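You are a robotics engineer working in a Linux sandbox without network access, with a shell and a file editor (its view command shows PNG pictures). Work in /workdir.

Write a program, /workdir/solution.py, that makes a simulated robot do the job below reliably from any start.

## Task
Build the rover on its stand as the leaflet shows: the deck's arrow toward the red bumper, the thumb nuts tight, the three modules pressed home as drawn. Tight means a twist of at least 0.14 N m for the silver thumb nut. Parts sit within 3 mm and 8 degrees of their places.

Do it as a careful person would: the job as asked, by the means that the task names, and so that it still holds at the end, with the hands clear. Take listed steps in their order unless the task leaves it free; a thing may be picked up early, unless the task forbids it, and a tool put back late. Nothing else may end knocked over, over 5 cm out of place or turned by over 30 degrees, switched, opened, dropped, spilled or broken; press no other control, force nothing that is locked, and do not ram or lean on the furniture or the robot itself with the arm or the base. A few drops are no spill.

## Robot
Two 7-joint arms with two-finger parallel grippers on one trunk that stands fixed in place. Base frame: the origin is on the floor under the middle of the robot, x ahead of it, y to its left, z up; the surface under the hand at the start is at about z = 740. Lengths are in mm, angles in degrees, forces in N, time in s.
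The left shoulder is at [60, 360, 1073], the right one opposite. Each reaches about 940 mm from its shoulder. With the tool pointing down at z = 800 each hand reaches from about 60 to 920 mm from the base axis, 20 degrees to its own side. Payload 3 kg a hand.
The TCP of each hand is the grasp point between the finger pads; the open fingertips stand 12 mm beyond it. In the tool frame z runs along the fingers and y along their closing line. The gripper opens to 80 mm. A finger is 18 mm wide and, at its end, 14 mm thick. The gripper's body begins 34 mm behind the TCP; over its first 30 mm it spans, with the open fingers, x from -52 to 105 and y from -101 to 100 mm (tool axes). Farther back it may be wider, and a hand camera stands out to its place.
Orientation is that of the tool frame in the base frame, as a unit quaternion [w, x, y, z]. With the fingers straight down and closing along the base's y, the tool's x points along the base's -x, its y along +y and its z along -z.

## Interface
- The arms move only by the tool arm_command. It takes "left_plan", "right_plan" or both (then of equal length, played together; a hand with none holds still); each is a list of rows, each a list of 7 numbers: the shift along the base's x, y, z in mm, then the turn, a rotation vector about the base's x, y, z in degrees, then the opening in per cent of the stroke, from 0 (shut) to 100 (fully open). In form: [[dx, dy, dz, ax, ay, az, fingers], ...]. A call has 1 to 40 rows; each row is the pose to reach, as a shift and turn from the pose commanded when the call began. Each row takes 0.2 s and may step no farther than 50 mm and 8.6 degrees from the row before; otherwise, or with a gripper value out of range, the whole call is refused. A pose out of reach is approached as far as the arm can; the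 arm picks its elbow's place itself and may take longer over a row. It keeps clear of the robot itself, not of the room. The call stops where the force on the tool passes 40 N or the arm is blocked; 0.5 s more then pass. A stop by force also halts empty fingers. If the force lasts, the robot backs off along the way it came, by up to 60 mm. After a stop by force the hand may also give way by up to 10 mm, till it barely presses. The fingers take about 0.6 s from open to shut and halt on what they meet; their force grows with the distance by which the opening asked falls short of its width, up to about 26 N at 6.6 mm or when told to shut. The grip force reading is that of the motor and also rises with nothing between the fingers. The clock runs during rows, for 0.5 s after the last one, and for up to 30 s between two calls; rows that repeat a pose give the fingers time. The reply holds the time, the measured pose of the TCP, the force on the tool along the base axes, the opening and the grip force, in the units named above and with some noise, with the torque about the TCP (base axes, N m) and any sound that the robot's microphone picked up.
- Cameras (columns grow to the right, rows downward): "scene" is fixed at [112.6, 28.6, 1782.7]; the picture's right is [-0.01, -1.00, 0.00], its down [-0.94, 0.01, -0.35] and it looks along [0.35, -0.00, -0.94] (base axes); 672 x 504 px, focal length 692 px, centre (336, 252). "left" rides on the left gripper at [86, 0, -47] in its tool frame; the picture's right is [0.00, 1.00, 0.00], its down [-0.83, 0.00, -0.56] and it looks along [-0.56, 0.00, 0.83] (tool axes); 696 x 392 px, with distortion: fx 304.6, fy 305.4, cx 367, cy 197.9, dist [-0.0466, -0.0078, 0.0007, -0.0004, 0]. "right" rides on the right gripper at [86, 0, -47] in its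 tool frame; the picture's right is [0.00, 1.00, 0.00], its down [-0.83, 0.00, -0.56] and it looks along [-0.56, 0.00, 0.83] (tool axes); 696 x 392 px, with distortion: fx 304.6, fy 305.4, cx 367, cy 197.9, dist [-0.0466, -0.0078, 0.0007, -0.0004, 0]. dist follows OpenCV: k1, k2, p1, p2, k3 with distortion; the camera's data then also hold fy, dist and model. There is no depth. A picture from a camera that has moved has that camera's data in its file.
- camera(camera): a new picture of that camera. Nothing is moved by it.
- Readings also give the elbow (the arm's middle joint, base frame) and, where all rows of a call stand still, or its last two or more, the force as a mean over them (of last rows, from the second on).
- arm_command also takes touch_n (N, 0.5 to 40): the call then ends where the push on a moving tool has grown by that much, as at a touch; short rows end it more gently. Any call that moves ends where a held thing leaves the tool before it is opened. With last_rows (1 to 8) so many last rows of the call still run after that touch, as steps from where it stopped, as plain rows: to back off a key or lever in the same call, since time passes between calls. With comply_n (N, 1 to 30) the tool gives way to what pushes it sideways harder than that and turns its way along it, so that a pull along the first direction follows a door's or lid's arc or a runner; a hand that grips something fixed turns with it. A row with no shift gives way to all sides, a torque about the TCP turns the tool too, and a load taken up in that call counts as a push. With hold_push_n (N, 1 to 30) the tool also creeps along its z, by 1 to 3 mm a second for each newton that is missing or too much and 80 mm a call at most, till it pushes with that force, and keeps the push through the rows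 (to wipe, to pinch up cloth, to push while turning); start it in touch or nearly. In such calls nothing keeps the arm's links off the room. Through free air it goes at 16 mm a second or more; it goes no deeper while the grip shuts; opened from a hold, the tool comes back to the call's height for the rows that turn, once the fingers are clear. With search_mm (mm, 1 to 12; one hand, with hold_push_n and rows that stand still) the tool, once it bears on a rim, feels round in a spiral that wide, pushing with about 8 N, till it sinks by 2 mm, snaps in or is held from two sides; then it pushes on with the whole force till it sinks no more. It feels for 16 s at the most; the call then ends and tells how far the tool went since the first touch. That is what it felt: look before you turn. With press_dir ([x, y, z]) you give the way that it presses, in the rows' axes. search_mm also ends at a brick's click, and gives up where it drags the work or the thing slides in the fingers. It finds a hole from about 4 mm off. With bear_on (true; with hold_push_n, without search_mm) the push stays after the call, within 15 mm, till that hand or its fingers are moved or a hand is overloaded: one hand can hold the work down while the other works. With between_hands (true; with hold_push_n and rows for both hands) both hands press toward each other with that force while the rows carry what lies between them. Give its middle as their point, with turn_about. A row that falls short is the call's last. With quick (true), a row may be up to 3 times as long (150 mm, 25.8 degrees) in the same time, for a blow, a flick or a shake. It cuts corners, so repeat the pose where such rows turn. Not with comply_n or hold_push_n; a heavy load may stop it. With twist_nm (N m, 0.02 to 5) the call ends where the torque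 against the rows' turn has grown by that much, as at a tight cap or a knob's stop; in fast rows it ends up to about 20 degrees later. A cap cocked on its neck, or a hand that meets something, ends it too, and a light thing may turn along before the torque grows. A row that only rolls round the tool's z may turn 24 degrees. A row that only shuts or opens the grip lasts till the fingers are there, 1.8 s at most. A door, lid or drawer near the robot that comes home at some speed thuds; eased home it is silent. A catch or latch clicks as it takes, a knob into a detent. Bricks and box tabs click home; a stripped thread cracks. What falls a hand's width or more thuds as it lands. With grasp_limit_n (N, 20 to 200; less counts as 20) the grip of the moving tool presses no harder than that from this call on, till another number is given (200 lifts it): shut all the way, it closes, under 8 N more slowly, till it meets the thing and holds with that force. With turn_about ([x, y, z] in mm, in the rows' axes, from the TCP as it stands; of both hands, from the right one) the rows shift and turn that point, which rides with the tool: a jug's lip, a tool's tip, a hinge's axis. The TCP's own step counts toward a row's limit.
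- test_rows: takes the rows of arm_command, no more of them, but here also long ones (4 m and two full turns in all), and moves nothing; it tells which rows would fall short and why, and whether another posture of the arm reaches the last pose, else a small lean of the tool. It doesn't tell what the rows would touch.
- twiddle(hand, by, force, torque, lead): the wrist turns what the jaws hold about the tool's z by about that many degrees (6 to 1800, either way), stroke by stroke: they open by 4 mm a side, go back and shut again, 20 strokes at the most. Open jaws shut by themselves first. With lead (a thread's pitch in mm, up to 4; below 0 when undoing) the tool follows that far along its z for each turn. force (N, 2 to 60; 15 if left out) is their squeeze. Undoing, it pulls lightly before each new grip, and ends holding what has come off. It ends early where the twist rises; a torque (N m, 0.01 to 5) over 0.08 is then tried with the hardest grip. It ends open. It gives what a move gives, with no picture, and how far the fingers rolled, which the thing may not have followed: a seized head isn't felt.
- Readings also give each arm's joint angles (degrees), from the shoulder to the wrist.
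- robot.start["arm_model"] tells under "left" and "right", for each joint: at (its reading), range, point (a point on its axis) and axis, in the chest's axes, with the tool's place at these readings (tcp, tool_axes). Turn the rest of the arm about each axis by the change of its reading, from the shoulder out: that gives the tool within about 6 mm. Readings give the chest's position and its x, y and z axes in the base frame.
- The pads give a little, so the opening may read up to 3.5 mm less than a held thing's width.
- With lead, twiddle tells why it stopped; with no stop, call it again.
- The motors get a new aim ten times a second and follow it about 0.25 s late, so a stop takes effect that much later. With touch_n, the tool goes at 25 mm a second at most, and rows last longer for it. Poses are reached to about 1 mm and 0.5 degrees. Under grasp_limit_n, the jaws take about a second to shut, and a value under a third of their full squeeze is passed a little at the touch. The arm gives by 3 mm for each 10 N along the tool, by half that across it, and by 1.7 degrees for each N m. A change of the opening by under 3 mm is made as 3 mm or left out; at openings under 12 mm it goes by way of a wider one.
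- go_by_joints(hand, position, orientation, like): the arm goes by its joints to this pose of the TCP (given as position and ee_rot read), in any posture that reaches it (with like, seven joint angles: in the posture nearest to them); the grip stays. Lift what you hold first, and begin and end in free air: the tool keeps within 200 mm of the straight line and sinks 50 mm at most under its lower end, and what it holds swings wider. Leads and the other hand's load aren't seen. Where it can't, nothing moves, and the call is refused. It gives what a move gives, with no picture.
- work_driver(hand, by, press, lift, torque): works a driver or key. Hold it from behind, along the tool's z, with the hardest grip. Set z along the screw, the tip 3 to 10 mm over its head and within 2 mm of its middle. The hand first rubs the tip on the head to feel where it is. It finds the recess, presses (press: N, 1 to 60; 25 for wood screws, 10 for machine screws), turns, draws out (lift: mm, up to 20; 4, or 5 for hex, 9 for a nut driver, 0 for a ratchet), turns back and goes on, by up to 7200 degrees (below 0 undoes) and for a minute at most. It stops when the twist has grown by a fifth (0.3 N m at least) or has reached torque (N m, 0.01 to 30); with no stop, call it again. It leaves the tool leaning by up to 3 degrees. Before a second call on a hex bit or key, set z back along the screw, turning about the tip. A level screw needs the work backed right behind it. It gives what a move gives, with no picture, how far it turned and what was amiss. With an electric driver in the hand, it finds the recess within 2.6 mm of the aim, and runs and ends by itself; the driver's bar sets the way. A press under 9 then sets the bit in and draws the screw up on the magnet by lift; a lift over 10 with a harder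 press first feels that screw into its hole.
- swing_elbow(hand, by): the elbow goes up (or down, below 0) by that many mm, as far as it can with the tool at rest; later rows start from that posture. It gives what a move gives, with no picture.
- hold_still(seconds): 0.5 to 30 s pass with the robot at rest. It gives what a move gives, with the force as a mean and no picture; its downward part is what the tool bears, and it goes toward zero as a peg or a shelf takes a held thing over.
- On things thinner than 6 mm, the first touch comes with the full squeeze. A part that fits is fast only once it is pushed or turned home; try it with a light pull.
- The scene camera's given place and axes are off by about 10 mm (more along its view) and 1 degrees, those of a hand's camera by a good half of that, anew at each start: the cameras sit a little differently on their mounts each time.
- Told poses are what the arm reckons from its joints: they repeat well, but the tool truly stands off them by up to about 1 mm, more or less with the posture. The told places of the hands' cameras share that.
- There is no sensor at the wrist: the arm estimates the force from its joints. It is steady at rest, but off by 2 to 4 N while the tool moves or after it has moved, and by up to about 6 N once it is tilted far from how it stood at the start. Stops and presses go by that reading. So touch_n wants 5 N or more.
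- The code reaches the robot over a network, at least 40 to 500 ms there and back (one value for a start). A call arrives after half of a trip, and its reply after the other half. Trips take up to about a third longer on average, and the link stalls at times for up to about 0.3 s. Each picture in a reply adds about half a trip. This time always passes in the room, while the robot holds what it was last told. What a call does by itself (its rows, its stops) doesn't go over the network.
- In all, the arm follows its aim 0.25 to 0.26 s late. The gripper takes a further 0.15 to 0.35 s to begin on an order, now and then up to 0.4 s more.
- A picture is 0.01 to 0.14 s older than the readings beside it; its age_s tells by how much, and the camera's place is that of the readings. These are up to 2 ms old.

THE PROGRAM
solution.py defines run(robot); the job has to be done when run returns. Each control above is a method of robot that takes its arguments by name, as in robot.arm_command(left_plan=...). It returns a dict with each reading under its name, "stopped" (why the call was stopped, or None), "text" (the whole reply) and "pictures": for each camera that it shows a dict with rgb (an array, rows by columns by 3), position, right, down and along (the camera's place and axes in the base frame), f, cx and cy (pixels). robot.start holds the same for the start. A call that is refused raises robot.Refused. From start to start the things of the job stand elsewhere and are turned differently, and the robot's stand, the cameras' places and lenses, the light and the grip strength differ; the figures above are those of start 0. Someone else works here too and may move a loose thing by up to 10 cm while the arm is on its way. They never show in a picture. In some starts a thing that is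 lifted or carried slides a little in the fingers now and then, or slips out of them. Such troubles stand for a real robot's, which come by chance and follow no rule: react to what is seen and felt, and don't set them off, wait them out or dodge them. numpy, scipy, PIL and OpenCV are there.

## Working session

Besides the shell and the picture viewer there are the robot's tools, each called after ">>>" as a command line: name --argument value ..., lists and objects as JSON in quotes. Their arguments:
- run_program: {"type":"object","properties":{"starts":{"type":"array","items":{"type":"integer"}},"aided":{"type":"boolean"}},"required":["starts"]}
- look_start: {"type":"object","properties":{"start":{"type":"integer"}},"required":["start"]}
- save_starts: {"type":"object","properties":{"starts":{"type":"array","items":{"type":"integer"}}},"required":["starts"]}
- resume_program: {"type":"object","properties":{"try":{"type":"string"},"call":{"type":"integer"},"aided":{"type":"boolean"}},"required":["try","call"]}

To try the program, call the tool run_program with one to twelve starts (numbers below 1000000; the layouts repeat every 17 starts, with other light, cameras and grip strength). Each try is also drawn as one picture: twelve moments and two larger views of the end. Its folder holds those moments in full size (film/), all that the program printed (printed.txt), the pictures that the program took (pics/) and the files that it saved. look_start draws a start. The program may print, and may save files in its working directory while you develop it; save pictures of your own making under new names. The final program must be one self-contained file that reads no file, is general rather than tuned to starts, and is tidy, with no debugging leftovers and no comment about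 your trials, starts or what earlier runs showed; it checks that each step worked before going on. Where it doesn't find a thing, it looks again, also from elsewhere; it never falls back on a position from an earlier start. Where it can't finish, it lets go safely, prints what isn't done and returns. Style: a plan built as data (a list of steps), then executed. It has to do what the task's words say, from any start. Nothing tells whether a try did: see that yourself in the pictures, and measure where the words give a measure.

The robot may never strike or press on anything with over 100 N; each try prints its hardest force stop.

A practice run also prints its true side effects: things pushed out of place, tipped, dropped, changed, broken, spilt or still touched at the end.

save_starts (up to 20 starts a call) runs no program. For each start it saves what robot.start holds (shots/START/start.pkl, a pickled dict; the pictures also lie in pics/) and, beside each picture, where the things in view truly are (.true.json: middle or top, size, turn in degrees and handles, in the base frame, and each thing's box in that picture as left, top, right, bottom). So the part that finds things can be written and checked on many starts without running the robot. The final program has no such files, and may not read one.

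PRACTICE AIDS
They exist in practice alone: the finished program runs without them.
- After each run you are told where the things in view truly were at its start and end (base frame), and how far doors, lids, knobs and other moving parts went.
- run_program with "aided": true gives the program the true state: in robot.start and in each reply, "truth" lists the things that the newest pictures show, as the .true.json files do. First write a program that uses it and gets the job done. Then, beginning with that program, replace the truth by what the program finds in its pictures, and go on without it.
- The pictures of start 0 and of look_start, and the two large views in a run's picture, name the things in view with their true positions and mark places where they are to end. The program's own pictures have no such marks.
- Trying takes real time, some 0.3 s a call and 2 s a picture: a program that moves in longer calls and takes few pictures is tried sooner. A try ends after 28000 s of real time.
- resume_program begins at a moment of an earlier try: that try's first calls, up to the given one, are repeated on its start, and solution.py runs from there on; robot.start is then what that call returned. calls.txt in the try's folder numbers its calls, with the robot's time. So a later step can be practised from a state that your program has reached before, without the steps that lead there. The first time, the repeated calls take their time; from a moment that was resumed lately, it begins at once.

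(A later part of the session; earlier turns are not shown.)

```bash
cd /workdir/dev; cat src/j_job.py
```

```text
# ---------------------------------------------------------------- the steps of the job

# Where a part belongs, how far above that it begins to go in, the heights at which it may be let go, how far
# it may stand proud till it is made fast, and whether it is a push fit.
Seat = namedtuple("Seat", "name kind pose entry drops proud plugged", defaults=[(0,), 0, False])
PROBES = [0 * X] + [far * turn(a * Z) @ X for far in (0.8, 1.6) for a in (0, 180, 90, 270, 45, 225, 135, 315)]
LEVEL = (10, 10, 0.01, 0.001, 0.001, 3)
OVER_CHASSIS = np.array([(-45, 0, 65), (45, 0, 65)])
TIPPING_PUSH, FIRM_PUSH, HARDEST_PUSH = 10, 19, 31
TIGHT, NUT_GRIP, WRIST_STROKE = 0.16, 32, 282


def goals_of(seat):
    return [(0.25 * k, moved(seat.pose, drop * Z)) for k, drop in enumerate(seat.drops)]


def tipping_way(seat):
    """The way that a hard push on a seat tips the rover; none where the seat is over the stand."""
    return np.sign(seat.pose[0, 3]) * X * (abs(seat.pose[0, 3]) > STAND_END)


def rolled(tool, start, end):
    """Tool poses, a row apart, that turn clockwise from one angle to another."""
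    count = max(1, int(np.ceil(abs(end - start) / 23.6)))
    return list(stepped(tool, np.outer(np.linspace(start, end, count + 1), np.r_[0 * Z, -Z])))


class Builder(Hands):
    """Each step either does its part of the job and sees that it is done, or raises a Setback and can be tried anew."""

    def find_kit(self):
        """Finds the mat from above, then calibrates the cameras and finds all that lies about from near by."""
        views, score = [], 0
        for ahead, aside in ((520, 220), (640, 260), (420, 300)):
            if score < 0.9:
                for arm in self.arms:
                    arm.frame = np.eye(4)
                    arm.swing(self.lookout(arm, ahead, aside)) or arm.slide(self.lookout(arm, ahead, aside))
                views += [arm.look() for arm in self.arms]
                frame, score = locate_kit(views)
        if score < 0.7:
            raise Setback("the kit isn't in sight")
        frame = frame @ fit(FIXTURES, np.eye(4), [view.placed(frame, np.eye(4)) for view in views],
                            (), LEVEL, (8, 5, 3))[0]
        self.scene = Scene([(LEAFLET, pose((0, 230, 139), turn(60 * X)))])
        for arm in self.arms:
            arm.frame = frame
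        self.working = self.arms[0]
        sweeps = [(arm, self.sweep(arm)) for arm in self.arms[::-1]]
        points = []
        for arm, views in sweeps:
            arm.correction, seen = calibrate(views)
            points.append(seen)
        for doubt, reaches in ((LEVEL, (28, 18, 11, 7)), ((10, 10, 10, 0.001, 0.001, 3), (4, 2, 1.5))):
            views = [view.placed(frame, arm.correction) for arm, views in sweeps for view in views]
            shift, share = fit(FIXTURES, np.eye(4), views, (), doubt, reaches)
            frame = frame @ shift
        if share < 0.4:
            raise Setback("the pictures don't agree on where the kit is")
        views = [view.placed(frame, arm.correction) for arm, views in sweeps for view in views]
        for arm in self.arms:
            arm.frame = frame
        self.scene = Scene(locate_leaflet(views, inward(frame, np.concatenate(points))) + locate_clutter(views))
        self.scene.things.append(Thing(KINDS["deck"],
                                       fit(DECK, pose(DECK_ON_RAILS), views, (), LEVEL, (12, 7, 4, 2))[0]))
        self.scene.update(views)

    def find_parts(self):
        """Looks for the parts that are missing: where they were, on the rover, and then all over the table."""
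        for look in (self.follow_leads, self.search_tops, self.search_table, self.follow_leads):
            if self.scene.missing():
                look()

    def follow_leads(self):
        for _ in range(4):
            if self.scene.missing() and self.scene.leads:
                spot, radius = self.scene.leads.pop(0)
                self.scene.update(self.look_round(spot, 3 + radius // 60, (130 + radius, 190 + radius)), spot, radius)

    def search_tops(self):
        """Looks whether a part that was lost has fallen onto the chassis or the deck."""
        for spots in (OVER_CHASSIS, DECK_ON_RAILS + np.outer((-40, 40), X)):
            if self.scene.missing() and self.scene.once_lost and self.scene.relief().at(spots).min() > 20:
                self.scene.explain_tops([view for spot in spots for view in self.look_round(spot, 3, (190, 240))])

    def search_table(self):
        turned = RANDOM.uniform(-30, 30)
        self.scene.update([view for arm in self.by_turn() for view in self.sweep(arm, turned)])

    def review(self, spot):
        """After a setback: frees the hand, looks at what lies round the spot, and finds what has gone missing."""
        if self.scene and self.scene.things:
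            self.recover()
            self.follow_board()
            if spot is not None:
                self.scene.update(self.look_round(spot, 3, (190, 240)), spot, 90)
            self.find_parts()

    def follow_board(self):
        """Looks whether the work board, which lies loose, has been shifted, and keeps the frame on it."""
        views = self.look_round(np.array([0, -70, PLATE_TOP]), 3, (250, 290))
        riders = [(CHASSIS, np.eye(4))] + self.scene.bodies()[1:]
        still = fit(BOARD, np.eye(4), views, riders, (0.3, 0.03), (2,))[1]
        guesses = pose(sorted(itertools.product(range(-60, 61, 20), range(-60, 61, 20), [0]), key=length))
        wide = (fit(FIXTURES, guess, views, (), LEVEL, (28, 18, 11))[0] for guess in guesses if still < 0.35)
        for guess in itertools.chain([np.eye(4)], wide):
            shift, share = fit(BOARD, guess, views, [(shape, guess @ at) for shape, at in riders], LEVEL, (12, 7, 4, 2))
            if share > max(still + 0.15, 0.55):
                for arm in self.arms:
                    arm.frame = arm.frame @ shift
                return self.scene.leave_behind(inverse(shift))

    def locate_seat(self, seat, views, others):
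        """Where a seat is by these pictures of the chassis or of the deck, which both have a little play."""
        shape, home = (DECK, DECK_SEAT.pose) if seat.pose[2, 3] > DECK_TOP else (CHASSIS, np.eye(4))
        others = [body for body in others if body[0] not in (shape, FIXTURES)]
        near = fit(shape, home, views, others, (0.5, 0.5, 0.4, 0.005, 0.005, 0.1), (5, 3, 2))
        far = fit(shape, home, views, others, (3, 3, 0.4, 0.005, 0.005, 0.3), (15, 10, 6, 3, 2))
        found, share = far if far[1] > near[1] + 0.05 else near
        return found @ inverse(home) @ seat.pose if share > 0.25 else seat.pose

    def make_room(self, seats):
        """Sets aside the parts that the growing rover would put out of reach."""
        for number, seat in enumerate(seats):
            built = [(earlier.kind.shape, earlier.pose) for earlier in seats[:number]]
            if not built or seats[number - 1].kind is seat.kind:
                continue
            for _ in range(2 * seat.kind.count + 2):
                if not any(self.move_away(thing) or self.free_up(thing) for thing in self.hemmed_in(seat, built)):
                    break

    def hemmed_in(self, seat, built):
        """The parts for a seat that lie near the chassis and will be hard to fetch once these bodies are there."""
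        for thing in self.scene.loose(seat.kind):
            if np.all(abs(thing.spot[:2] - 25 * Y[:2]) < (215, 150)) and thing.stopovers < 2:
                later = self.scene.relief(thing).plus(built)
                if not best_transfer(thing.kind, thing.pose, goals_of(seat), later, self.arms, 2.5):
                    yield thing

    def move_away(self, thing):
        """Takes a part to a free place from which it can be fetched later; tells whether there was a way."""
        number = [seat.kind for seat in SEATS].index(thing.kind)
        relief = self.scene.relief(thing)
        later = relief.plus([(seat.kind.shape, seat.pose) for seat in SEATS[:number]] + [thing.body])
        transfer = best_stopover(thing.kind, thing.pose, goals_of(SEATS[number]), relief, self.by_turn(), later)
        if transfer:
            self.shift(thing, transfer)
        return bool(transfer)

    def free_up(self, thing):
        """Makes room round a part, and tells whether there was a way.

        It sets a loose neighbour aside, or drags the part out, or else takes away what is in the hand's way,
        even off the open chassis.
        """
        neighbours = self.scene.near(outward(thing.pose, thing.kind.skin), 35, thing)
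        if any(self.move_away(other) for other in neighbours if not other.seat):
            return True
        if self.drag(thing):
            self.review(thing.spot)
            return True
        others = self.in_the_way(thing) + [other for other in neighbours if other.seat]
        return any(self.move_away(other) for other in others if not (other.seat and self.scene.seated(DECK_SEAT)))

    def in_the_way(self, thing):
        """The parts that keep the hand from the grasp which it would take if this part lay alone."""
        aloft = [(0, moved(thing.pose, 100 * Z))]
        alone = best_transfer(thing.kind, thing.pose, aloft, self.scene.ground, self.arms, LAST_RESORT)
        if not alone:
            return []
        tools = np.array([backed_off(alone.pick.tool, back) for back in (0, 25, 50)])
        hand = np.concatenate([carried(tools, PALM_SHELL), finger_points(tools, alone.pick.opening)], 1)
        return self.scene.near(hand.reshape(-1, 3), 7, thing)

    def shift(self, thing, transfer):
        self.take(thing, transfer)
        thing.seat, thing.stopovers = None, thing.stopovers + 1
        self.set_down(transfer.arm, transfer.put)

    def fetch(self, seat):
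        """Takes the handiest part for a seat, setting it down in between where one grasp won't do."""
        goals = goals_of(seat)
        for _ in range(5):
            options = []
            urgent = [thing for thing in self.scene.obstacles(seat) if thing.kind is seat.kind]
            for thing in sorted(self.scene.loose(seat.kind),
                                key=lambda thing: (thing not in urgent, length(thing.spot))):
                direct = best_transfer(seat.kind, thing.pose, goals, self.scene.relief(thing), self.by_turn())
                options.append((direct.cost if direct else np.inf, thing, direct))
                if options[-1][0] < 2.2:
                    break
            for cost, thing, direct in sorted(options, key=lambda option: (option[1] not in urgent, option[0])):
                relief, detour = self.scene.relief(thing), None
                if cost > 3 + 2 * thing.stopovers:
                    detour = best_stopover(seat.kind, thing.pose, goals, relief, self.by_turn(), relief)
                if detour and detour.cost / 2 + 1 < cost:
                    self.shift(thing, detour)
                    break
                if direct:
                    self.take(thing, direct)
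                    return direct
            else:
                if not any(self.free_up(thing) for _, thing, _ in options):
                    break
        raise Setback(f"no {seat.kind.name} lies where a hand can take it", options[0][1].spot if options else None)

    def line_up(self, arm, seat):
        """Brings the load over its seat, by pictures that show both; gives the tool's pose for the part at home."""
        for _ in range(4):
            view = self.study_load(arm)
            load = view.tool @ arm.held
            home = self.locate_seat(seat, [view], self.scene.bodies(arm.load) + [(seat.kind.shape, load)])
            tool = likest(seat.kind, load, at_height(home, seat.pose[2, 3])) @ inverse(arm.held)
            hover = moved(tool, (seat.entry + 12) * Z)
            mm, degrees = apart(view.tool, hover)
            if mm < 3 and degrees < 4:
                return tool
            lowest = moved(tool[None], (max(seat.drops) + 2) * Z)
            if np.isinf(arm.strain(lowest) + crowding(self.scene.relief(arm.load), lowest, view.opening)):
                break
            arm.slide(hover, 8)
        raise Setback(f"the {seat.kind.name} sits badly in the fingers")

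    def push(self, arm, lowest, rim=np.inf, on_rim=HARDEST_PUSH, tipping=0 * X):
        """Pushes down, a little more each time, till something snaps in; above the height of a rim, less hard.

        Given the way that the push would tip the rover, the hand braces against that.
        """
        lean = 0.2 * unit((inward(arm.frame, arm.linkage.points[0]) - arm.tool[:3, 3]) * (1, 1, 0))
        in_line = arm.tool[:3, 3]
        for _ in range(28):
            at, force, home = arm.tool[:3, 3], arm.reading("wrist_force")[2], arm.snapped
            if at[2] < lowest or force > (on_rim if at[2] > rim else HARDEST_PUSH):
                break
            if force < TIPPING_PUSH:
                in_line = at
            brace = -tipping * np.clip((at - in_line) @ tipping - 0.1, 0, 1.5)
            if not arm.play([moved(arm.aim, 1.3 * (lean - Z) + brace)]) or home:
                break

    def ease(self, arm):
        """Takes the load off the hand where it is."""
        arm.slide(pose(arm.tool[:3, 3], arm.aim[:3, :3]), 3)

    def lower_in(self, arm, seat, drop):
        """Feels for the way into a loose seat, in ever wider rings, and lowers the load till it is a drop from home."""
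        for number, probe in enumerate(PROBES):
            if number % 3 == 0:
                tool = self.line_up(arm, seat)
            arm.settle(moved(tool, turn_onto(X, tool[:3, 0] * (1, 1, 0)) @ probe + (seat.entry + 2) * Z))
            arm.sink(tool[2, 3] + drop + 0.2)
            if arm.tool[2, 3] - tool[2, 3] < max(drop + 3, seat.entry - 8):
                return
            arm.slide(moved(tool, (seat.entry + (12 if number % 3 == 2 else 2)) * Z), 4)
        raise Setback(f"the {seat.kind.name} didn't go into its place", seat.pose[:3, 3])

    def plug_in(self, arm, seat):
        """Pushes a module into its socket, trying a little to the sides where it stays on the rim."""
        for number, probe in enumerate(PROBES[:9]):
            tool = self.line_up(arm, seat)
            rim = tool[2, 3] + seat.entry - 1.4
            arm.settle(moved(tool, 1.5 * turn_onto(X, tool[:3, 0] * (1, 1, 0)) @ probe + (seat.entry + 2) * Z))
            self.push(arm, tool[2, 3] - 3, rim, FIRM_PUSH + number, tipping_way(seat))
            if arm.snapped or arm.tool[2, 3] < rim:
                return
            arm.slide(moved(tool, (seat.entry + 12) * Z), 4)
        raise Setback(f"the {seat.kind.name} didn't go into its socket", seat.pose[:3, 3])

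    def place(self, seat):
        """Fetches a part, puts it in its seat and looks whether it is there."""
        for thing in self.scene.loose(seat.kind):
            if sits_in(seat, thing.pose, seat.pose) and not self.scene.seated(seat):
                thing.seat = seat
        if self.scene.seated(seat):
            return
        for _ in range(4):
            others = [thing for thing in self.scene.obstacles(seat) if thing.kind is not seat.kind]
            if not any(self.move_away(thing) or self.free_up(thing) for thing in others):
                break
        transfer = self.fetch(seat)
        arm, thing = transfer.arm, transfer.arm.load
        drop = (transfer.put.tool @ transfer.held)[2, 3] - seat.pose[2, 3]
        self.travel(arm, moved(transfer.put.tool, (seat.entry + 12 - drop) * Z))
        arm.snapped = False
        if seat.plugged:
            self.plug_in(arm, seat)
        else:
            self.lower_in(arm, seat, drop)
        self.ease(arm)
        self.let_go(arm, transfer.put.opening)
        thing.pose, thing.seat, thing.fast = likest(seat.kind, thing.pose, seat.pose), seat, arm.snapped
        if not thing.fast:
            self.approve(seat, [arm.look()])

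    def seen_in(self, seat, views, finished=False):
        """Whether these pictures show a part in its seat; if so, they also tell how proud it stands."""
        thing, kind = self.scene.seated(seat), seat.kind
        home = self.locate_seat(seat, views, self.scene.bodies())
        findings = [confirm(kind, moved(home, high * Z), views, self.scene.bodies(thing), (1.5, 3))
                    for high in np.arange(0, seat.proud + 1, 2.5)]
        best = max(filter(None, findings), key=merit, default=None)
        if not (best and plausible(best) and sits_in(seat, best.pose, home, finished)):
            return False
        proud = np.clip(best.pose[2, 3] - home[2, 3], 0, seat.proud)
        thing.pose = likest(kind, thing.pose, at_height(home, seat.pose[2, 3] + proud))
        return True

    def approve(self, seat, views):
        """Sees that a part that isn't fast yet is in its seat, taking more pictures where these leave a doubt."""
        thing = self.scene.seated(seat)
        if not self.seen_in(seat, views):
            views = self.look_round(thing.spot, 3, NEAR, thing)
            if not self.seen_in(seat, views):
                thing.seat = None
                self.refind(thing, views)
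                raise Setback(f"the {seat.name} doesn't sit in its place")

    def look_over(self):
        return [view for spot in OVER_CHASSIS for view in self.look_round(spot, 2, (210, 250))]

    def inspect(self, seats):
        """Looks these seats over from all sides, and mends what is amiss."""
        views = self.look_over()
        for seat in filter(self.scene.seated, seats):
            self.approve(seat, views)
        while not all(map(self.scene.seated, seats)):
            self.place(next(seat for seat in seats if not self.scene.seated(seat)))

    def seen_home(self, seat):
        thing = self.scene.seated(seat)
        return self.seen_in(seat, self.look_round(thing.spot, 3, NEAR, thing), finished=True)

    def sign_off(self, seats):
        """Looks the finished rover over."""
        views = self.look_over()
        for seat in seats:
            if not (self.seen_in(seat, views, finished=True) or self.seen_home(seat)):
                raise Setback(f"the {seat.name} isn't seen in its place")

    def over_nut(self, seat, opening):
        """Sets open jaws round a nut, the wrist wound back for a long stroke; gives the arm and the tool's pose."""
        tools = pose(seat.pose[:3, 3] + (FINGERTIP + 2) * Z, np.array([tool_axes(yaw) for yaw in range(0, 360, 6)]))
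        options = []
        for arm in self.by_turn():
            joints, way = arm.linkage.solve(arm.frame @ tools)[0][:, 6], arm.linkage.axes[6] @ arm.linkage.tool[:3, 2]
            wound_back = abs(joints - (arm.linkage.low[6] + 20 if way > 0 else arm.linkage.high[6] - 20))
            options.append((np.median(arm.strain(tools)) + 0.3 * len(options), arm, tools[wound_back.argmin()]))
        _, arm, tool = min(options, key=lambda option: option[0])
        self.travel(arm, moved(tool, 35 * Z))
        arm.set_jaws(opening)
        view, nut = arm.look(), self.scene.seated(seat)
        seen, share = fit(NUT, nut.pose, [view], self.scene.bodies(nut), (1, 1, 0.1, 0.1, 0.1, 0.1), (8, 5, 3, 2))
        tool = moved(tool, np.clip(seen[:3, 3] - nut.pose[:3, 3], -1.5, 1.5) * (0.6, 0.6, 0) * (share > 0.5))
        if not arm.settle(tool, 0.5, touch_n=14):
            raise Setback("the fingers met something beside the thumb nut", nut.spot)
        return arm, tool

    def stroke(self, arm, tool, start, end, opening):
        """Turns a nut from one angle to another and opens the jaws.

        Gives the tool's pose, better centred, and the twist that the nut bore: by how much the wrist's reading fell
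        as the jaws opened, for the reading's error stays the same while the arm stands still.
        """
        arm.play(rolled(tool, start, start))
        if not -2.5 < arm.grip(NUT_GRIP) - 2 * NUT.high[0] < 1.5:
            arm.set_jaws(opening)
            raise Setback("the jaws missed the thumb nut")
        gripped = [arm.tool]
        turned = arm.play(rolled(moved(tool, -1.5 * Z), start, end))
        gripped.append(arm.tool)
        twist = arm.reading("wrist_torque")[2]
        arm.set_jaws(opening)
        if not turned:
            raise Setback("the wrist was stopped while turning the thumb nut")
        for held in gripped:
            tool = moved(tool, 0.6 * held[:3, 1] * (1, 1, 0) * np.clip(-inward(held, tool[:3, 3])[1], -1, 1))
        return tool, twist - arm.reading("wrist_torque")[2]

    def tighten(self, seat):
        """Runs a nut down in long strokes till the pads slip on it, then measures in short ones that it is tight."""
        self.place(seat)
        nut, opening = self.scene.seated(seat), 2 * NUT.high[0] + 6
        for strokes in (9, 2, 4):
            arm, tool = self.over_nut(seat, opening)
            for _ in range(strokes):
                tool, _ = self.stroke(arm, tool, 0, WRIST_STROKE, opening)
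                arm.play(rolled(moved(tool, 2 * Z), WRIST_STROKE, 0))
            twists = []
            while len(twists) < 12 and not nut.fast:
                tool, twist = self.stroke(arm, tool, 7 * len(twists), 7 * len(twists) + 8, opening)
                twists.append(twist)
                nut.fast = np.sum(np.array(twists) >= TIGHT) > 1
            self.let_go(arm, opening)
            if nut.fast:
                nut.pose = at_height(nut.pose, seat.pose[2, 3])
                return
            self.approve(seat, [arm.look()])
        raise Setback(f"the {seat.name} doesn't come tight")

    def point_at(self, arm, spot, gap, lean=0):
        """Brings the shut fingertips over what stands at a spot; gives the tool's pose at which they would touch it."""
        tool = pose(spot, tool_axes(90 - 90 * arm.outside, -lean)) @ pose((-9 * np.sign(lean), 0, -FINGERTIP))
        tool = moved(tool, -headroom(self.scene.relief().wider[2], finger_points(tool[None], 0))[0] * Z)
        self.travel(arm, moved(tool, 38 * Z), 0)
        if not arm.settle(moved(tool, gap * Z), 0.5):
            raise Setback(f"the {arm.side} hand was stopped over the rover", spot)
        return tool

    @contextmanager
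    def holding_down(self, arm, spot):
        """Keeps one hand's fingertips on the rover while the other hand works."""
        self.point_at(arm, spot, gap=3, lean=25)
        arm.slide(moved(arm.aim, -4 * Z), 2)
        self.working = None
        try:
            yield
        finally:
            self.withdraw()
            self.working = arm
            self.let_go(arm, 0)

    def press(self, seat):
        """Presses a module that hasn't snapped in yet home with the fingertips, while the far end is held down."""
        self.place(seat)
        thing, tipping = self.scene.seated(seat), tipping_way(seat)[0]
        if thing.fast:
            return
        helper, arm = self.arms if tipping >= 0 else self.arms[::-1]
        with self.holding_down(helper, seat.pose[:3, 3] * (-1, 1, 1)) if tipping else nullcontext():
            arm.snapped = False
            touching = self.point_at(arm, thing.pose[:3, 3], gap=seat.entry)
            self.push(arm, touching[2, 3] - seat.proud - 4)
            firm = arm.reading("wrist_force")[2] > HARDEST_PUSH
            proud = (thing.pose - seat.pose + arm.tool - touching)[2, 3]
            self.ease(arm)
            self.let_go(arm, 0)
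        if arm.snapped or firm and proud < 3 and self.seen_home(seat):
            thing.pose, thing.fast = seat.pose, True
        elif firm and proud > seat.entry - 1.4:
            thing.pose, thing.seat = moved(seat.pose, (seat.entry + 1) * Z), None
            raise Setback(f"the {seat.name} stands on the rim of its socket")
        else:
            self.approve(seat, [self.working.look()])
            raise Setback(f"the {seat.name} hasn't gone home")


def sits_in(seat, where, home, finished=False):
    """Whether a part is in its seat; till it is made fast it may stand proud, and a push fit may be cocked too."""
    off = difference(home, likest(seat.kind, home, where))
    proud, cocked = (0, False) if finished else (seat.proud, seat.plugged)
    return length(off[:2]) < 2.4 + 1.6 * cocked and -2.4 < off[2] < proud + 2.4 and length(off[3:]) < 6 + 9 * cocked


def actions_for(seat):
    return [Builder.place] + [Builder.press] * seat.plugged + [Builder.tighten] * (seat.kind is KINDS["thumb nut"])


# ---------------------------------------------------------------- the plan

PLACES = ["rear left", "front left", "rear right", "front right"]
DRIVE_SEATS = [Seat(f"{place} wheel drive", KINDS["wheel drive"], pose((x, y, 52.7), turn(180 * Z * (y < 0))), 6.2)
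               for place, (x, y) in zip(PLACES, POCKETS)]
BATTERY_SEAT = Seat("battery", KINDS["battery"], pose(51.5 * Z), 6.2)
SPACER_SEATS = [Seat(f"{place} spacer", KINDS["spacer"], pose((x, y, 54)), 39, drops=(1, 7, 14, 22))
                for place, (x, y) in zip(PLACES, STUDS)]
DECK_SEAT = Seat("deck", KINDS["deck"], pose(DECK_TOP * Z), 15)
NUT_SEATS = [Seat(f"{place} thumb nut", KINDS["thumb nut"], pose((x, y, 75)), 12, drops=(4,), proud=5)
             for place, (x, y) in zip(PLACES, STUDS)]
MODULE_SEATS = [Seat(name, KINDS[name], pose(at), 7, proud=5, plugged=True) for name, at
                in (("controller", (80, 0, 80.4)), ("motor driver", (-78, 0, 81)), ("range sensor", (-1.8, 0, 120)))]
UNDER_DECK, ON_TOP = DRIVE_SEATS + [BATTERY_SEAT] + SPACER_SEATS, [DECK_SEAT] + NUT_SEATS + MODULE_SEATS
SEATS = UNDER_DECK + ON_TOP

Step = namedtuple("Step", "name action arguments tries needed", defaults=[(), 10, True])


def steps_for(seats):
    return [Step(f"{action.__name__} the {seat.name}", action, [seat])
            for seat in seats for action in actions_for(seat)]


PLAN = [
    Step("find the kit", Builder.find_kit, tries=3),
    Step("find the parts", Builder.find_parts, tries=2, needed=False),
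    Step("make room round the chassis", Builder.make_room, [SEATS], tries=6, needed=False),
    *steps_for(UNDER_DECK),
    Step("check the parts under the deck", Builder.inspect, [UNDER_DECK]),
    *steps_for(ON_TOP),
    Step("check the rover", Builder.sign_off, [ON_TOP], tries=2),
]


def attempt(builder, step):
    """Carries a step out, anew after each setback; tells whether it worked."""
    spot = None
    for number in range(step.tries):
        try:
            if number:
                builder.review(spot)
            step.action(builder, *step.arguments)
            return True
        except (Setback, ValueError, builder.refused) as trouble:
            spot = getattr(trouble, "spot", None)
            print(f"{step.name}: {trouble}")
    return False


def run(robot):
    builder = Builder(robot)
    for number, step in enumerate(PLAN):
        if not attempt(builder, step) and step.needed:
            print("Not done:", ", ".join(step.name for step in PLAN[number:]))
            break
    else:
        print("The rover is built.")
    builder.withdraw()
```

```bash
cd /workdir/dev; cat src/h_scene.py src/i_hands.py
```

```text
# ---------------------------------------------------------------- what lies where

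class Thing:
    """One part: where and how well it was last seen, how often it was set aside, its seat, and if it is fast there."""

    def __init__(self, kind, where, sure=1.0):
        self.kind, self.pose, self.sure = kind, where, sure
        self.stopovers, self.seat, self.fast = 0, None, False

    @property
    def body(self):
        return self.kind.shape, self.pose

    @property
    def spot(self):
        return outward(self.pose, self.kind.shape.middle)

    def lies_on(self, other):
        plumb_line = self.spot - np.outer(range(0, 30, 2), Z)
        return other is not self and other.kind.shape.distance(inward(other.pose, plumb_line)).min() < 0


class Scene:
    """The fixed bodies on the table, the parts that have been found, and leads: where to look for the others."""

    def __init__(self, surroundings=()):
        self.things, self.leads, self.once_lost, self.shunned = [], [], [], []
        self.surround(surroundings)

    def surround(self, surroundings):
        self.fixed, self.reliefs = [(FIXTURES, np.eye(4)), (RAILS, np.eye(4)), *surroundings], {}
        self.ground = Relief(BARE_BENCH.layers, self.shunned).plus(self.fixed)

    def leave_behind(self, shift):
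        """Shifts all that isn't on the work board, as the frame goes along with the board."""
        self.surround([(shape, shift @ where) for shape, where in self.fixed[2:]])
        for thing in self.things:
            if BARE_BENCH.at(thing.spot) < 1:
                thing.pose = shift @ thing.pose

    def bodies(self, but=None):
        return self.fixed + [thing.body for thing in self.things if thing is not but]

    def relief(self, but=None):
        bodies = self.bodies(but)[len(self.fixed):]
        key = np.array([where for _, where in bodies]).tobytes()
        if key not in self.reliefs:
            self.reliefs = dict([*self.reliefs.items(), (key, self.ground.plus(bodies))][-2:])
        return self.reliefs[key]

    def loose(self, kind):
        return [thing for thing in self.things if thing.kind is kind and thing.seat is None]

    def seated(self, seat):
        return next((thing for thing in self.things if thing.seat is seat), None)

    def missing(self):
        return [kind for kind in KINDS.values() if sum(thing.kind is kind for thing in self.things) < kind.count]

    def near(self, points, within, but):
        """The parts near some points, the nearest first, that haven't been set aside often."""
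        gaps = {thing: thing.kind.shape.distance(inward(thing.pose, points)).min()
                for thing in self.things if thing is not but and thing.stopovers < 3}
        return [thing for thing in sorted(gaps, key=gaps.get) if gaps[thing] < within]

    def obstacles(self, seat):
        """The loose parts that lie on the rover, on a part for a seat, or where that part is to be."""
        return [thing for thing in self.things if thing.seat is None and (
            np.all(abs(thing.spot - (0, 0, PLATE_TOP + 100)) < (125, 60, 100))
            or any(map(thing.lies_on, self.loose(seat.kind)))
            or seat.kind.shape.distance(inward(seat.pose, outward(thing.pose, thing.kind.skin))).min() < 3)]

    def lose(self, thing):
        self.things.remove(thing)
        self.once_lost.append(thing)
        self.leads.insert(0, (thing.spot, 130))

    def regain(self, views):
        """Takes back the missing parts that these pictures show, however faintly, where they were lost."""
        for thing in self.once_lost:
            if thing.kind in self.missing() and thing not in self.things and self.distance(thing.spot) > 9:
                finding = confirm(thing.kind, thing.pose, views, self.bodies())
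                if finding and plausible(finding):
                    thing.pose, thing.sure = finding.pose, merit(finding)
                    self.things.append(thing)

    def distance(self, spot):
        """How far a spot is from the nearest known part."""
        return min([thing.kind.shape.distance(inward(thing.pose, [spot]))[0] for thing in self.things], default=np.inf)

    def explain(self, spots, views, any_kind=False):
        """Looks for parts at spots; where a kind then has one too many, its least sure goes. Gives the spots left."""
        for spot in list(spots):
            if self.missing() and self.distance(spot) > 9:
                kinds = [kind for kind in KINDS.values() if kind in self.missing() or any_kind and self.loose(kind)]
                finding = identify(spot, kinds, views, self.bodies(), self.relief())
                if finding:
                    surplus = finding.kind not in self.missing()
                    self.things.append(Thing(finding.kind, finding.pose, merit(finding)))
                    if surplus:
                        weakest = min(self.loose(finding.kind), key=lambda thing: thing.sure)
                        self.things.remove(weakest)
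                        spots = [weakest.spot] + spots
        return [spot for spot in spots if self.distance(spot) > 9]

    def explain_tops(self, views):
        """Looks for the missing parts on top of the chassis and the deck."""
        for spot in perched_spots(views, self.bodies())[:8]:
            finding = self.missing() and identify(spot, self.missing(), views, self.bodies(), self.relief())
            if finding:
                thing = Thing(finding.kind, finding.pose, merit(finding))
                if length(thing.spot - spot) < thing.kind.shape.radius + 5 and thing.spot[2] > spot[2] - 20:
                    self.things.append(thing)

    def update(self, views, centre=0 * X, radius=1000):
        """Checks the loose parts round a place against new pictures, and looks there for those that are missing."""
        for thing in [thing for thing in self.things if thing.seat is None and length(thing.spot - centre) < radius]:
            finding = confirm(thing.kind, thing.pose, views, self.bodies(thing))
            if finding and credible(finding):
                thing.pose, thing.sure = finding.pose, merit(finding)
            elif finding:
                self.things.remove(thing)
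                self.leads.append((thing.spot, 40))
        spots = self.explain(odd_spots(views, self.bodies(), centre, radius)[:50], views)
        spots = self.explain(self.explain(spots[:5], views, any_kind=True), views)
        self.regain(views)
        self.leads = [(spot, 40) for spot in spots[:3]] + self.leads if self.missing() else []


# ---------------------------------------------------------------- moving, looking, taking and leaving

# Where each hand looks on its own side of the table: x, y, and the camera's yaw and lean.
SURVEY = [(150, -60, -70, 5), (380, -30, -60, 10), (360, -140, 0, 28), (200, -140, 0, 12), (50, -140, 0, 28),
          (20, 0, 80, -12), (180, -130, 90, 10), (330, 20, 100, 10), (370, 90, 160, 28), (210, 90, 180, 16),
          (50, 100, 180, 28), (230, -60, 170, 48)]
NEAR = (150, 190, 240)
# The most that the wrist reads under the weight of a part, the reading's error included.
HEAVIEST_PART = 7


def hand_points(arm, tools):
    """Points on the hand and its load, for each tool pose."""
    points = [carried(tools, PALM_SHELL), finger_points(tools, arm.reading("opening"))]
    return np.concatenate(points + ([carried(tools @ arm.held, arm.load.kind.skin)] if arm.load else []), 1)


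class Hands:
    """The two arms at the table, of which one works at a time."""

    def __init__(self, robot):
        self.arms, self.scene, self.working = [Arm(robot, "left"), Arm(robot, "right")], None, None
        self.refused = robot.Refused

    def rest_pose(self, arm):
        return inverse(arm.frame) @ pose((400, 400 * arm.outside, 1200), tool_axes(0))

    def lookout(self, arm, ahead=520, aside=220):
        return inverse(arm.frame) @ pose((ahead, aside * arm.outside, 1120), tool_axes(0, 18))

    def by_turn(self):
        """The arms, the one at work first."""
        return sorted(self.arms, key=lambda arm: arm is not self.working)

    def nearer_arm(self, spot):
        return max(self.arms, key=lambda arm: arm.outside * outward(arm.frame, spot)[1] + 160 * (arm is self.working))

    def retire(self):
        if self.working:
            self.travel(self.working, self.rest_pose(self.working))
        self.working = None

    def travel(self, arm, goal, opening=None):
        """Takes the hand up, across and down to a pose, as low as is clear of everything; the jaws are set aloft."""
        if arm is not self.working:
            self.retire()
            self.working = arm
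        relief, shares = self.scene.relief(arm.load).wider[15], np.linspace(0, 1, 30)[:, None]
        near = abs(arm.posture(goal) - arm.reading("joint angles")).max() < 12
        for rise in range(0, 260, 12):
            level = min(arm.aim[2, 3], goal[2, 3]) + rise
            first, last = (moved(end, max(level - end[2, 3], 0) * Z) for end in (arm.aim, goal))
            if near:
                way = stepped(first, shares * difference(first, last))
            else:
                joints = arm.reading("joint angles") + (arm.posture(first) - arm.posture(arm.aim) + 180) % 360 - 180
                way = inverse(arm.frame) @ arm.linkage.forward(joints + shares * (arm.posture(last) - joints))[0]
            if headroom(relief, hand_points(arm, way)).min() > (6 if near else 24):
                break
        free = apart(arm.aim, first)[0] < 1 or arm.slide(first, 25 if arm.load else 35)
        free = free and (arm.slide(last, 20) if near else arm.cross(last))
        if free and opening is not None:
            arm.set_jaws(opening)
        if not (free and (apart(last, goal)[0] < 1 or arm.slide(goal, 14))):
            raise arm.stoppage()

    def observe(self, arm, spot, eyes=(), then=None, fars=NEAR, but=None):
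        """A picture of a spot from where nothing hides it, and from another side than the given eyes."""
        tools = np.array([arm.viewpoint(spot, far, tool_axes(yaw, lean))
                          for far in fars for yaw in range(0, 360, 15) for lean in (-16, 0, 14, 28)])
        relief, sights = self.scene.relief(but), arm.eyes(tools) - spot
        costs = arm.strain(tools) + length(sights) / 60 + 3 * ramp(angle(sights, Z), 32, 60)
        costs += 20 * ramp(headroom(relief.wider[15], hand_points(arm, tools)), 25, 10)
        for shift in 8 * directions(6) * (1, 1, 0):
            costs += 0.6 * (clearance(relief, spot + shift + np.linspace(0.08, 0.9, 40)[:, None] * sights[:, None]) < 0)
        for eye in eyes:
            costs += 3 * ramp(angle(sights, eye - spot), 50, 10)
        postures = arm.linkage.solve(arm.frame @ tools)[0]
        costs += abs(postures - (arm.reading("joint angles") if then is None else arm.posture(then))).max(1) / 150
        if np.isinf(costs.min()):
            raise Setback(f"the {arm.side} hand can't get a look at the place")
        self.travel(arm, tools[costs.argmin()])
        return arm.look()

    def look_round(self, spot, count, fars, but=None):
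        arm, views = self.nearer_arm(spot), []
        arm.set_jaws(STROKE)
        for _ in range(count):
            views.append(self.observe(arm, spot, [view.eye for view in views], fars=fars, but=but))
        return views

    def sweep(self, arm, turned=0):
        """Pictures of one hand's side of the table."""
        views = []
        for x, y, yaw, lean in SURVEY:
            spot, leans = np.array([-arm.outside * x, y, 15]), lean + np.array([0, -8, 8, -16, 16, -28, 28])
            tools = np.array([arm.viewpoint(spot, 230, tool_axes(90 - arm.outside * yaw + turned + more, tilt))
                              for more in (0, 25, -25) for tilt in leans])
            clear = headroom(self.scene.relief().wider[15], hand_points(arm, tools)) > 25
            for tool in tools[clear & (arm.strain(tools) < 1.5)][:1]:
                self.travel(arm, tool)
                arm.set_jaws(STROKE)
                views.append(arm.look())
        return views

    def refind(self, thing, views):
        """Corrects a part's pose from new pictures; one that isn't there any more is struck off."""
        kind, others, relief = thing.kind, self.scene.bodies(thing), self.scene.relief(thing)
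        finding = confirm(kind, thing.pose, views, others)
        if not (finding and credible(finding) and finding.share > 0.62):
            finding = identify(thing.spot, [kind], views, others, relief) or finding
        lenient = kind.round or thing in self.scene.once_lost
        if not (finding and (credible(finding) or lenient and plausible(finding))):
            self.scene.lose(thing)
            raise Setback(f"the {kind.name} isn't where it was")
        thing.pose = likest(kind, thing.pose, at_rest(finding, views, others, relief).pose)

    def take(self, thing, transfer):
        """Looks at a part from two sides, grasps it as planned and lifts it."""
        arm, kind, planned, (_, tool, opening) = transfer.arm, thing.kind, thing.pose, transfer.pick
        ready = backed_off(tool, 50)
        views = [self.observe(arm, thing.spot, [arm.eyes(ready)], ready, but=thing)]
        arm.set_jaws(opening)
        self.travel(arm, ready)
        self.refind(thing, views + [arm.look()])
        shifts = np.array(list(itertools.product((0, -1, 1, -2, 2), (0, -0.8, 0.8), (0, -0.7, -1.4, -2.1))))
        tools = thing.pose @ inverse(planned) @ tool @ pose(shifts)
        relief = self.scene.relief(thing)
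        costs = crowding(relief, tools, opening) + pinching(relief, tools, transfer.width) + 0.6 * length(shifts)
        mm, degrees = apart(planned, thing.pose)
        if mm > 8 or degrees > 12 or np.isinf(costs.min()):
            raise Setback(f"the {kind.name} lies otherwise than it seemed")
        tool = tools[costs.argmin()]
        self.scene.shunned.append(tool)
        if not (arm.settle(backed_off(tool, 20), 0.7) and arm.settle(tool, 0.5, touch_n=14)):
            raise Setback(f"the fingers met something beside the {kind.name}", thing.spot)
        arm.load = thing
        width = arm.grip()
        arm.held = moved(transfer.held, inward(arm.tool, tools[0, :3, 3]) * (1, 0, 1))
        if not -3.6 < width - transfer.width < 1.5:
            self.let_go(arm, opening)
            raise Setback(f"the jaws missed the {kind.name}", thing.spot)
        self.lift(arm, way_out(kind, thing.pose, tool, width, relief), opening)
        self.scene.shunned.pop()

    def lift(self, arm, shift, opening):
        """Draws the load out and up, and weighs it on the way: where more than the part comes along, it is put back."""
        thing, start, out = arm.load, arm.aim, moved(arm.aim, shift)
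        for poses in (moved(start, np.array([0.3 * shift, 0.6 * shift, shift, shift + 5 * Z])),
                      moved(out, np.outer((12, 20), Z))):
            if not arm.play(poses):
                raise Setback(f"the {thing.kind.name} didn't come up", thing.spot)
            if arm.reading("wrist_force")[2] < -HEAVIEST_PART:
                arm.slide(out, 3)
                arm.slide(start, 3)
                self.let_go(arm, opening)
                raise Setback(f"something came up with the {thing.kind.name}", thing.spot)

    def let_go(self, arm, opening):
        """Opens the jaws and draws them back."""
        if arm.load:
            arm.load.pose, arm.load = arm.tool @ arm.held, None
        arm.set_jaws(opening)
        arm.play([backed_off(arm.aim, back) for back in (3, 8, 16, 27, 40, 50)])

    def study_load(self, arm):
        """Takes a picture and corrects from it how the load sits in the fingers."""
        view, kind = arm.look(), arm.load.kind
        if view.opening < 4:
            raise Setback(f"the {kind.name} has slipped out")
        others = [(shape, inverse(view.tool) @ where) for shape, where in self.scene.bodies(arm.load)]
        view.placed(view.told_tool, arm.correction)
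        arm.held = fit_held(kind, arm.held, view, others)
        return view.placed(arm.frame, arm.correction)

    def set_down(self, arm, put):
        """Stands the load on the bench, with the tool about as planned."""
        self.travel(arm, moved(put.tool, 22 * Z))
        self.study_load(arm)
        thing, relief = arm.load, self.scene.relief(arm.load)
        down = min(headroom(relief, outward(arm.aim @ arm.held, thing.kind.skin)) + 0.6,
                   headroom(relief, finger_points(arm.aim[None], put.opening))[0] - 0.5)
        arm.slide(moved(arm.aim, -down * Z), 5, touch_n=12)
        self.let_go(arm, put.opening)
        thing.pose = toppled(thing.kind, thing.pose, relief)

    def set_aside(self, arm):
        """Leaves the load, as it is held now, at a free place or else where it came from."""
        kind, relief = arm.load.kind, self.scene.relief(arm.load)
        stops = [(number, stop) for number, rest in enumerate(kind.steady_rests)
                 for stop in stops_for(kind, rest, arm.tool[:3, 3], relief, 40)]
        dislikes, stops = map(np.array, zip(*stops, (8, arm.load.pose)))
        tools = moved(stops @ inverse(arm.held), np.array([0, 2, 5, 9, 16])[:, None, None] * Z)
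        costs = slant(-tools[..., 2, 2]) + np.arange(5)[:, None] ** 1.5 + dislikes
        reach, = best_reaches(relief, [arm], tools.reshape(1, -1, 4, 4), arm.reading("opening")[None],
                              costs.reshape(1, -1))
        if np.isinf(reach.cost[0]):
            raise Setback(f"there is no place to set the {kind.name} down")
        self.set_down(arm, Reach(*(column[0] for column in reach)))

    def drag(self, thing):
        """Drags a part that no hand can grasp into the open, under the fingertips; tells whether there was a way."""
        way = best_drag(thing.kind, thing.pose, self.scene.relief(thing), self.by_turn())
        if way:
            _, arm, tool, opening, shift = way
            self.travel(arm, backed_off(tool, 50), opening)
            self.scene.shunned.append(tool)
            if arm.settle(moved(tool, 3.5 * Z), 0.7, touch_n=10):
                arm.sink(tool[2, 3] - 2, 1.2)
                arm.slide(moved(arm.aim, shift), 4, touch_n=14)
                thing.pose = moved(thing.pose, shift)
            arm.slide(moved(arm.tool, 4 * Z), 4)
            self.let_go(arm, opening)
        return bool(way)

    def recover(self):
        """After a setback: brings the working hand into free air, with nothing in it."""
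        arm = self.working
        if not arm:
            return
        arm.pause(1.5)
        if arm.load and arm.reading("opening") < 4:
            arm.load.pose = lowered(arm.load.kind, arm.tool @ arm.held, self.scene.relief(arm.load))
            self.scene.lose(arm.load)
            arm.load = None
        if arm.load and apart(arm.tool @ arm.held, arm.load.pose)[0] < 5:
            self.let_go(arm, arm.reading("opening") + 6)
        if headroom(self.scene.relief(arm.load).wider[15], hand_points(arm, arm.tool[None]))[0] < 20:
            arm.slide(moved(arm.tool, 45 * Z) if arm.load else backed_off(arm.tool, 35), 8)
        if arm.load:
            self.study_load(arm)
            self.set_aside(arm)

    def withdraw(self):
        """Leaves whatever is held on the bench, and takes the hands away."""
        for _ in range(3):
            try:
                self.recover()
                return self.retire()
            except (Setback, self.refused) as trouble:
                print(f"take the hands away: {trouble}")
```

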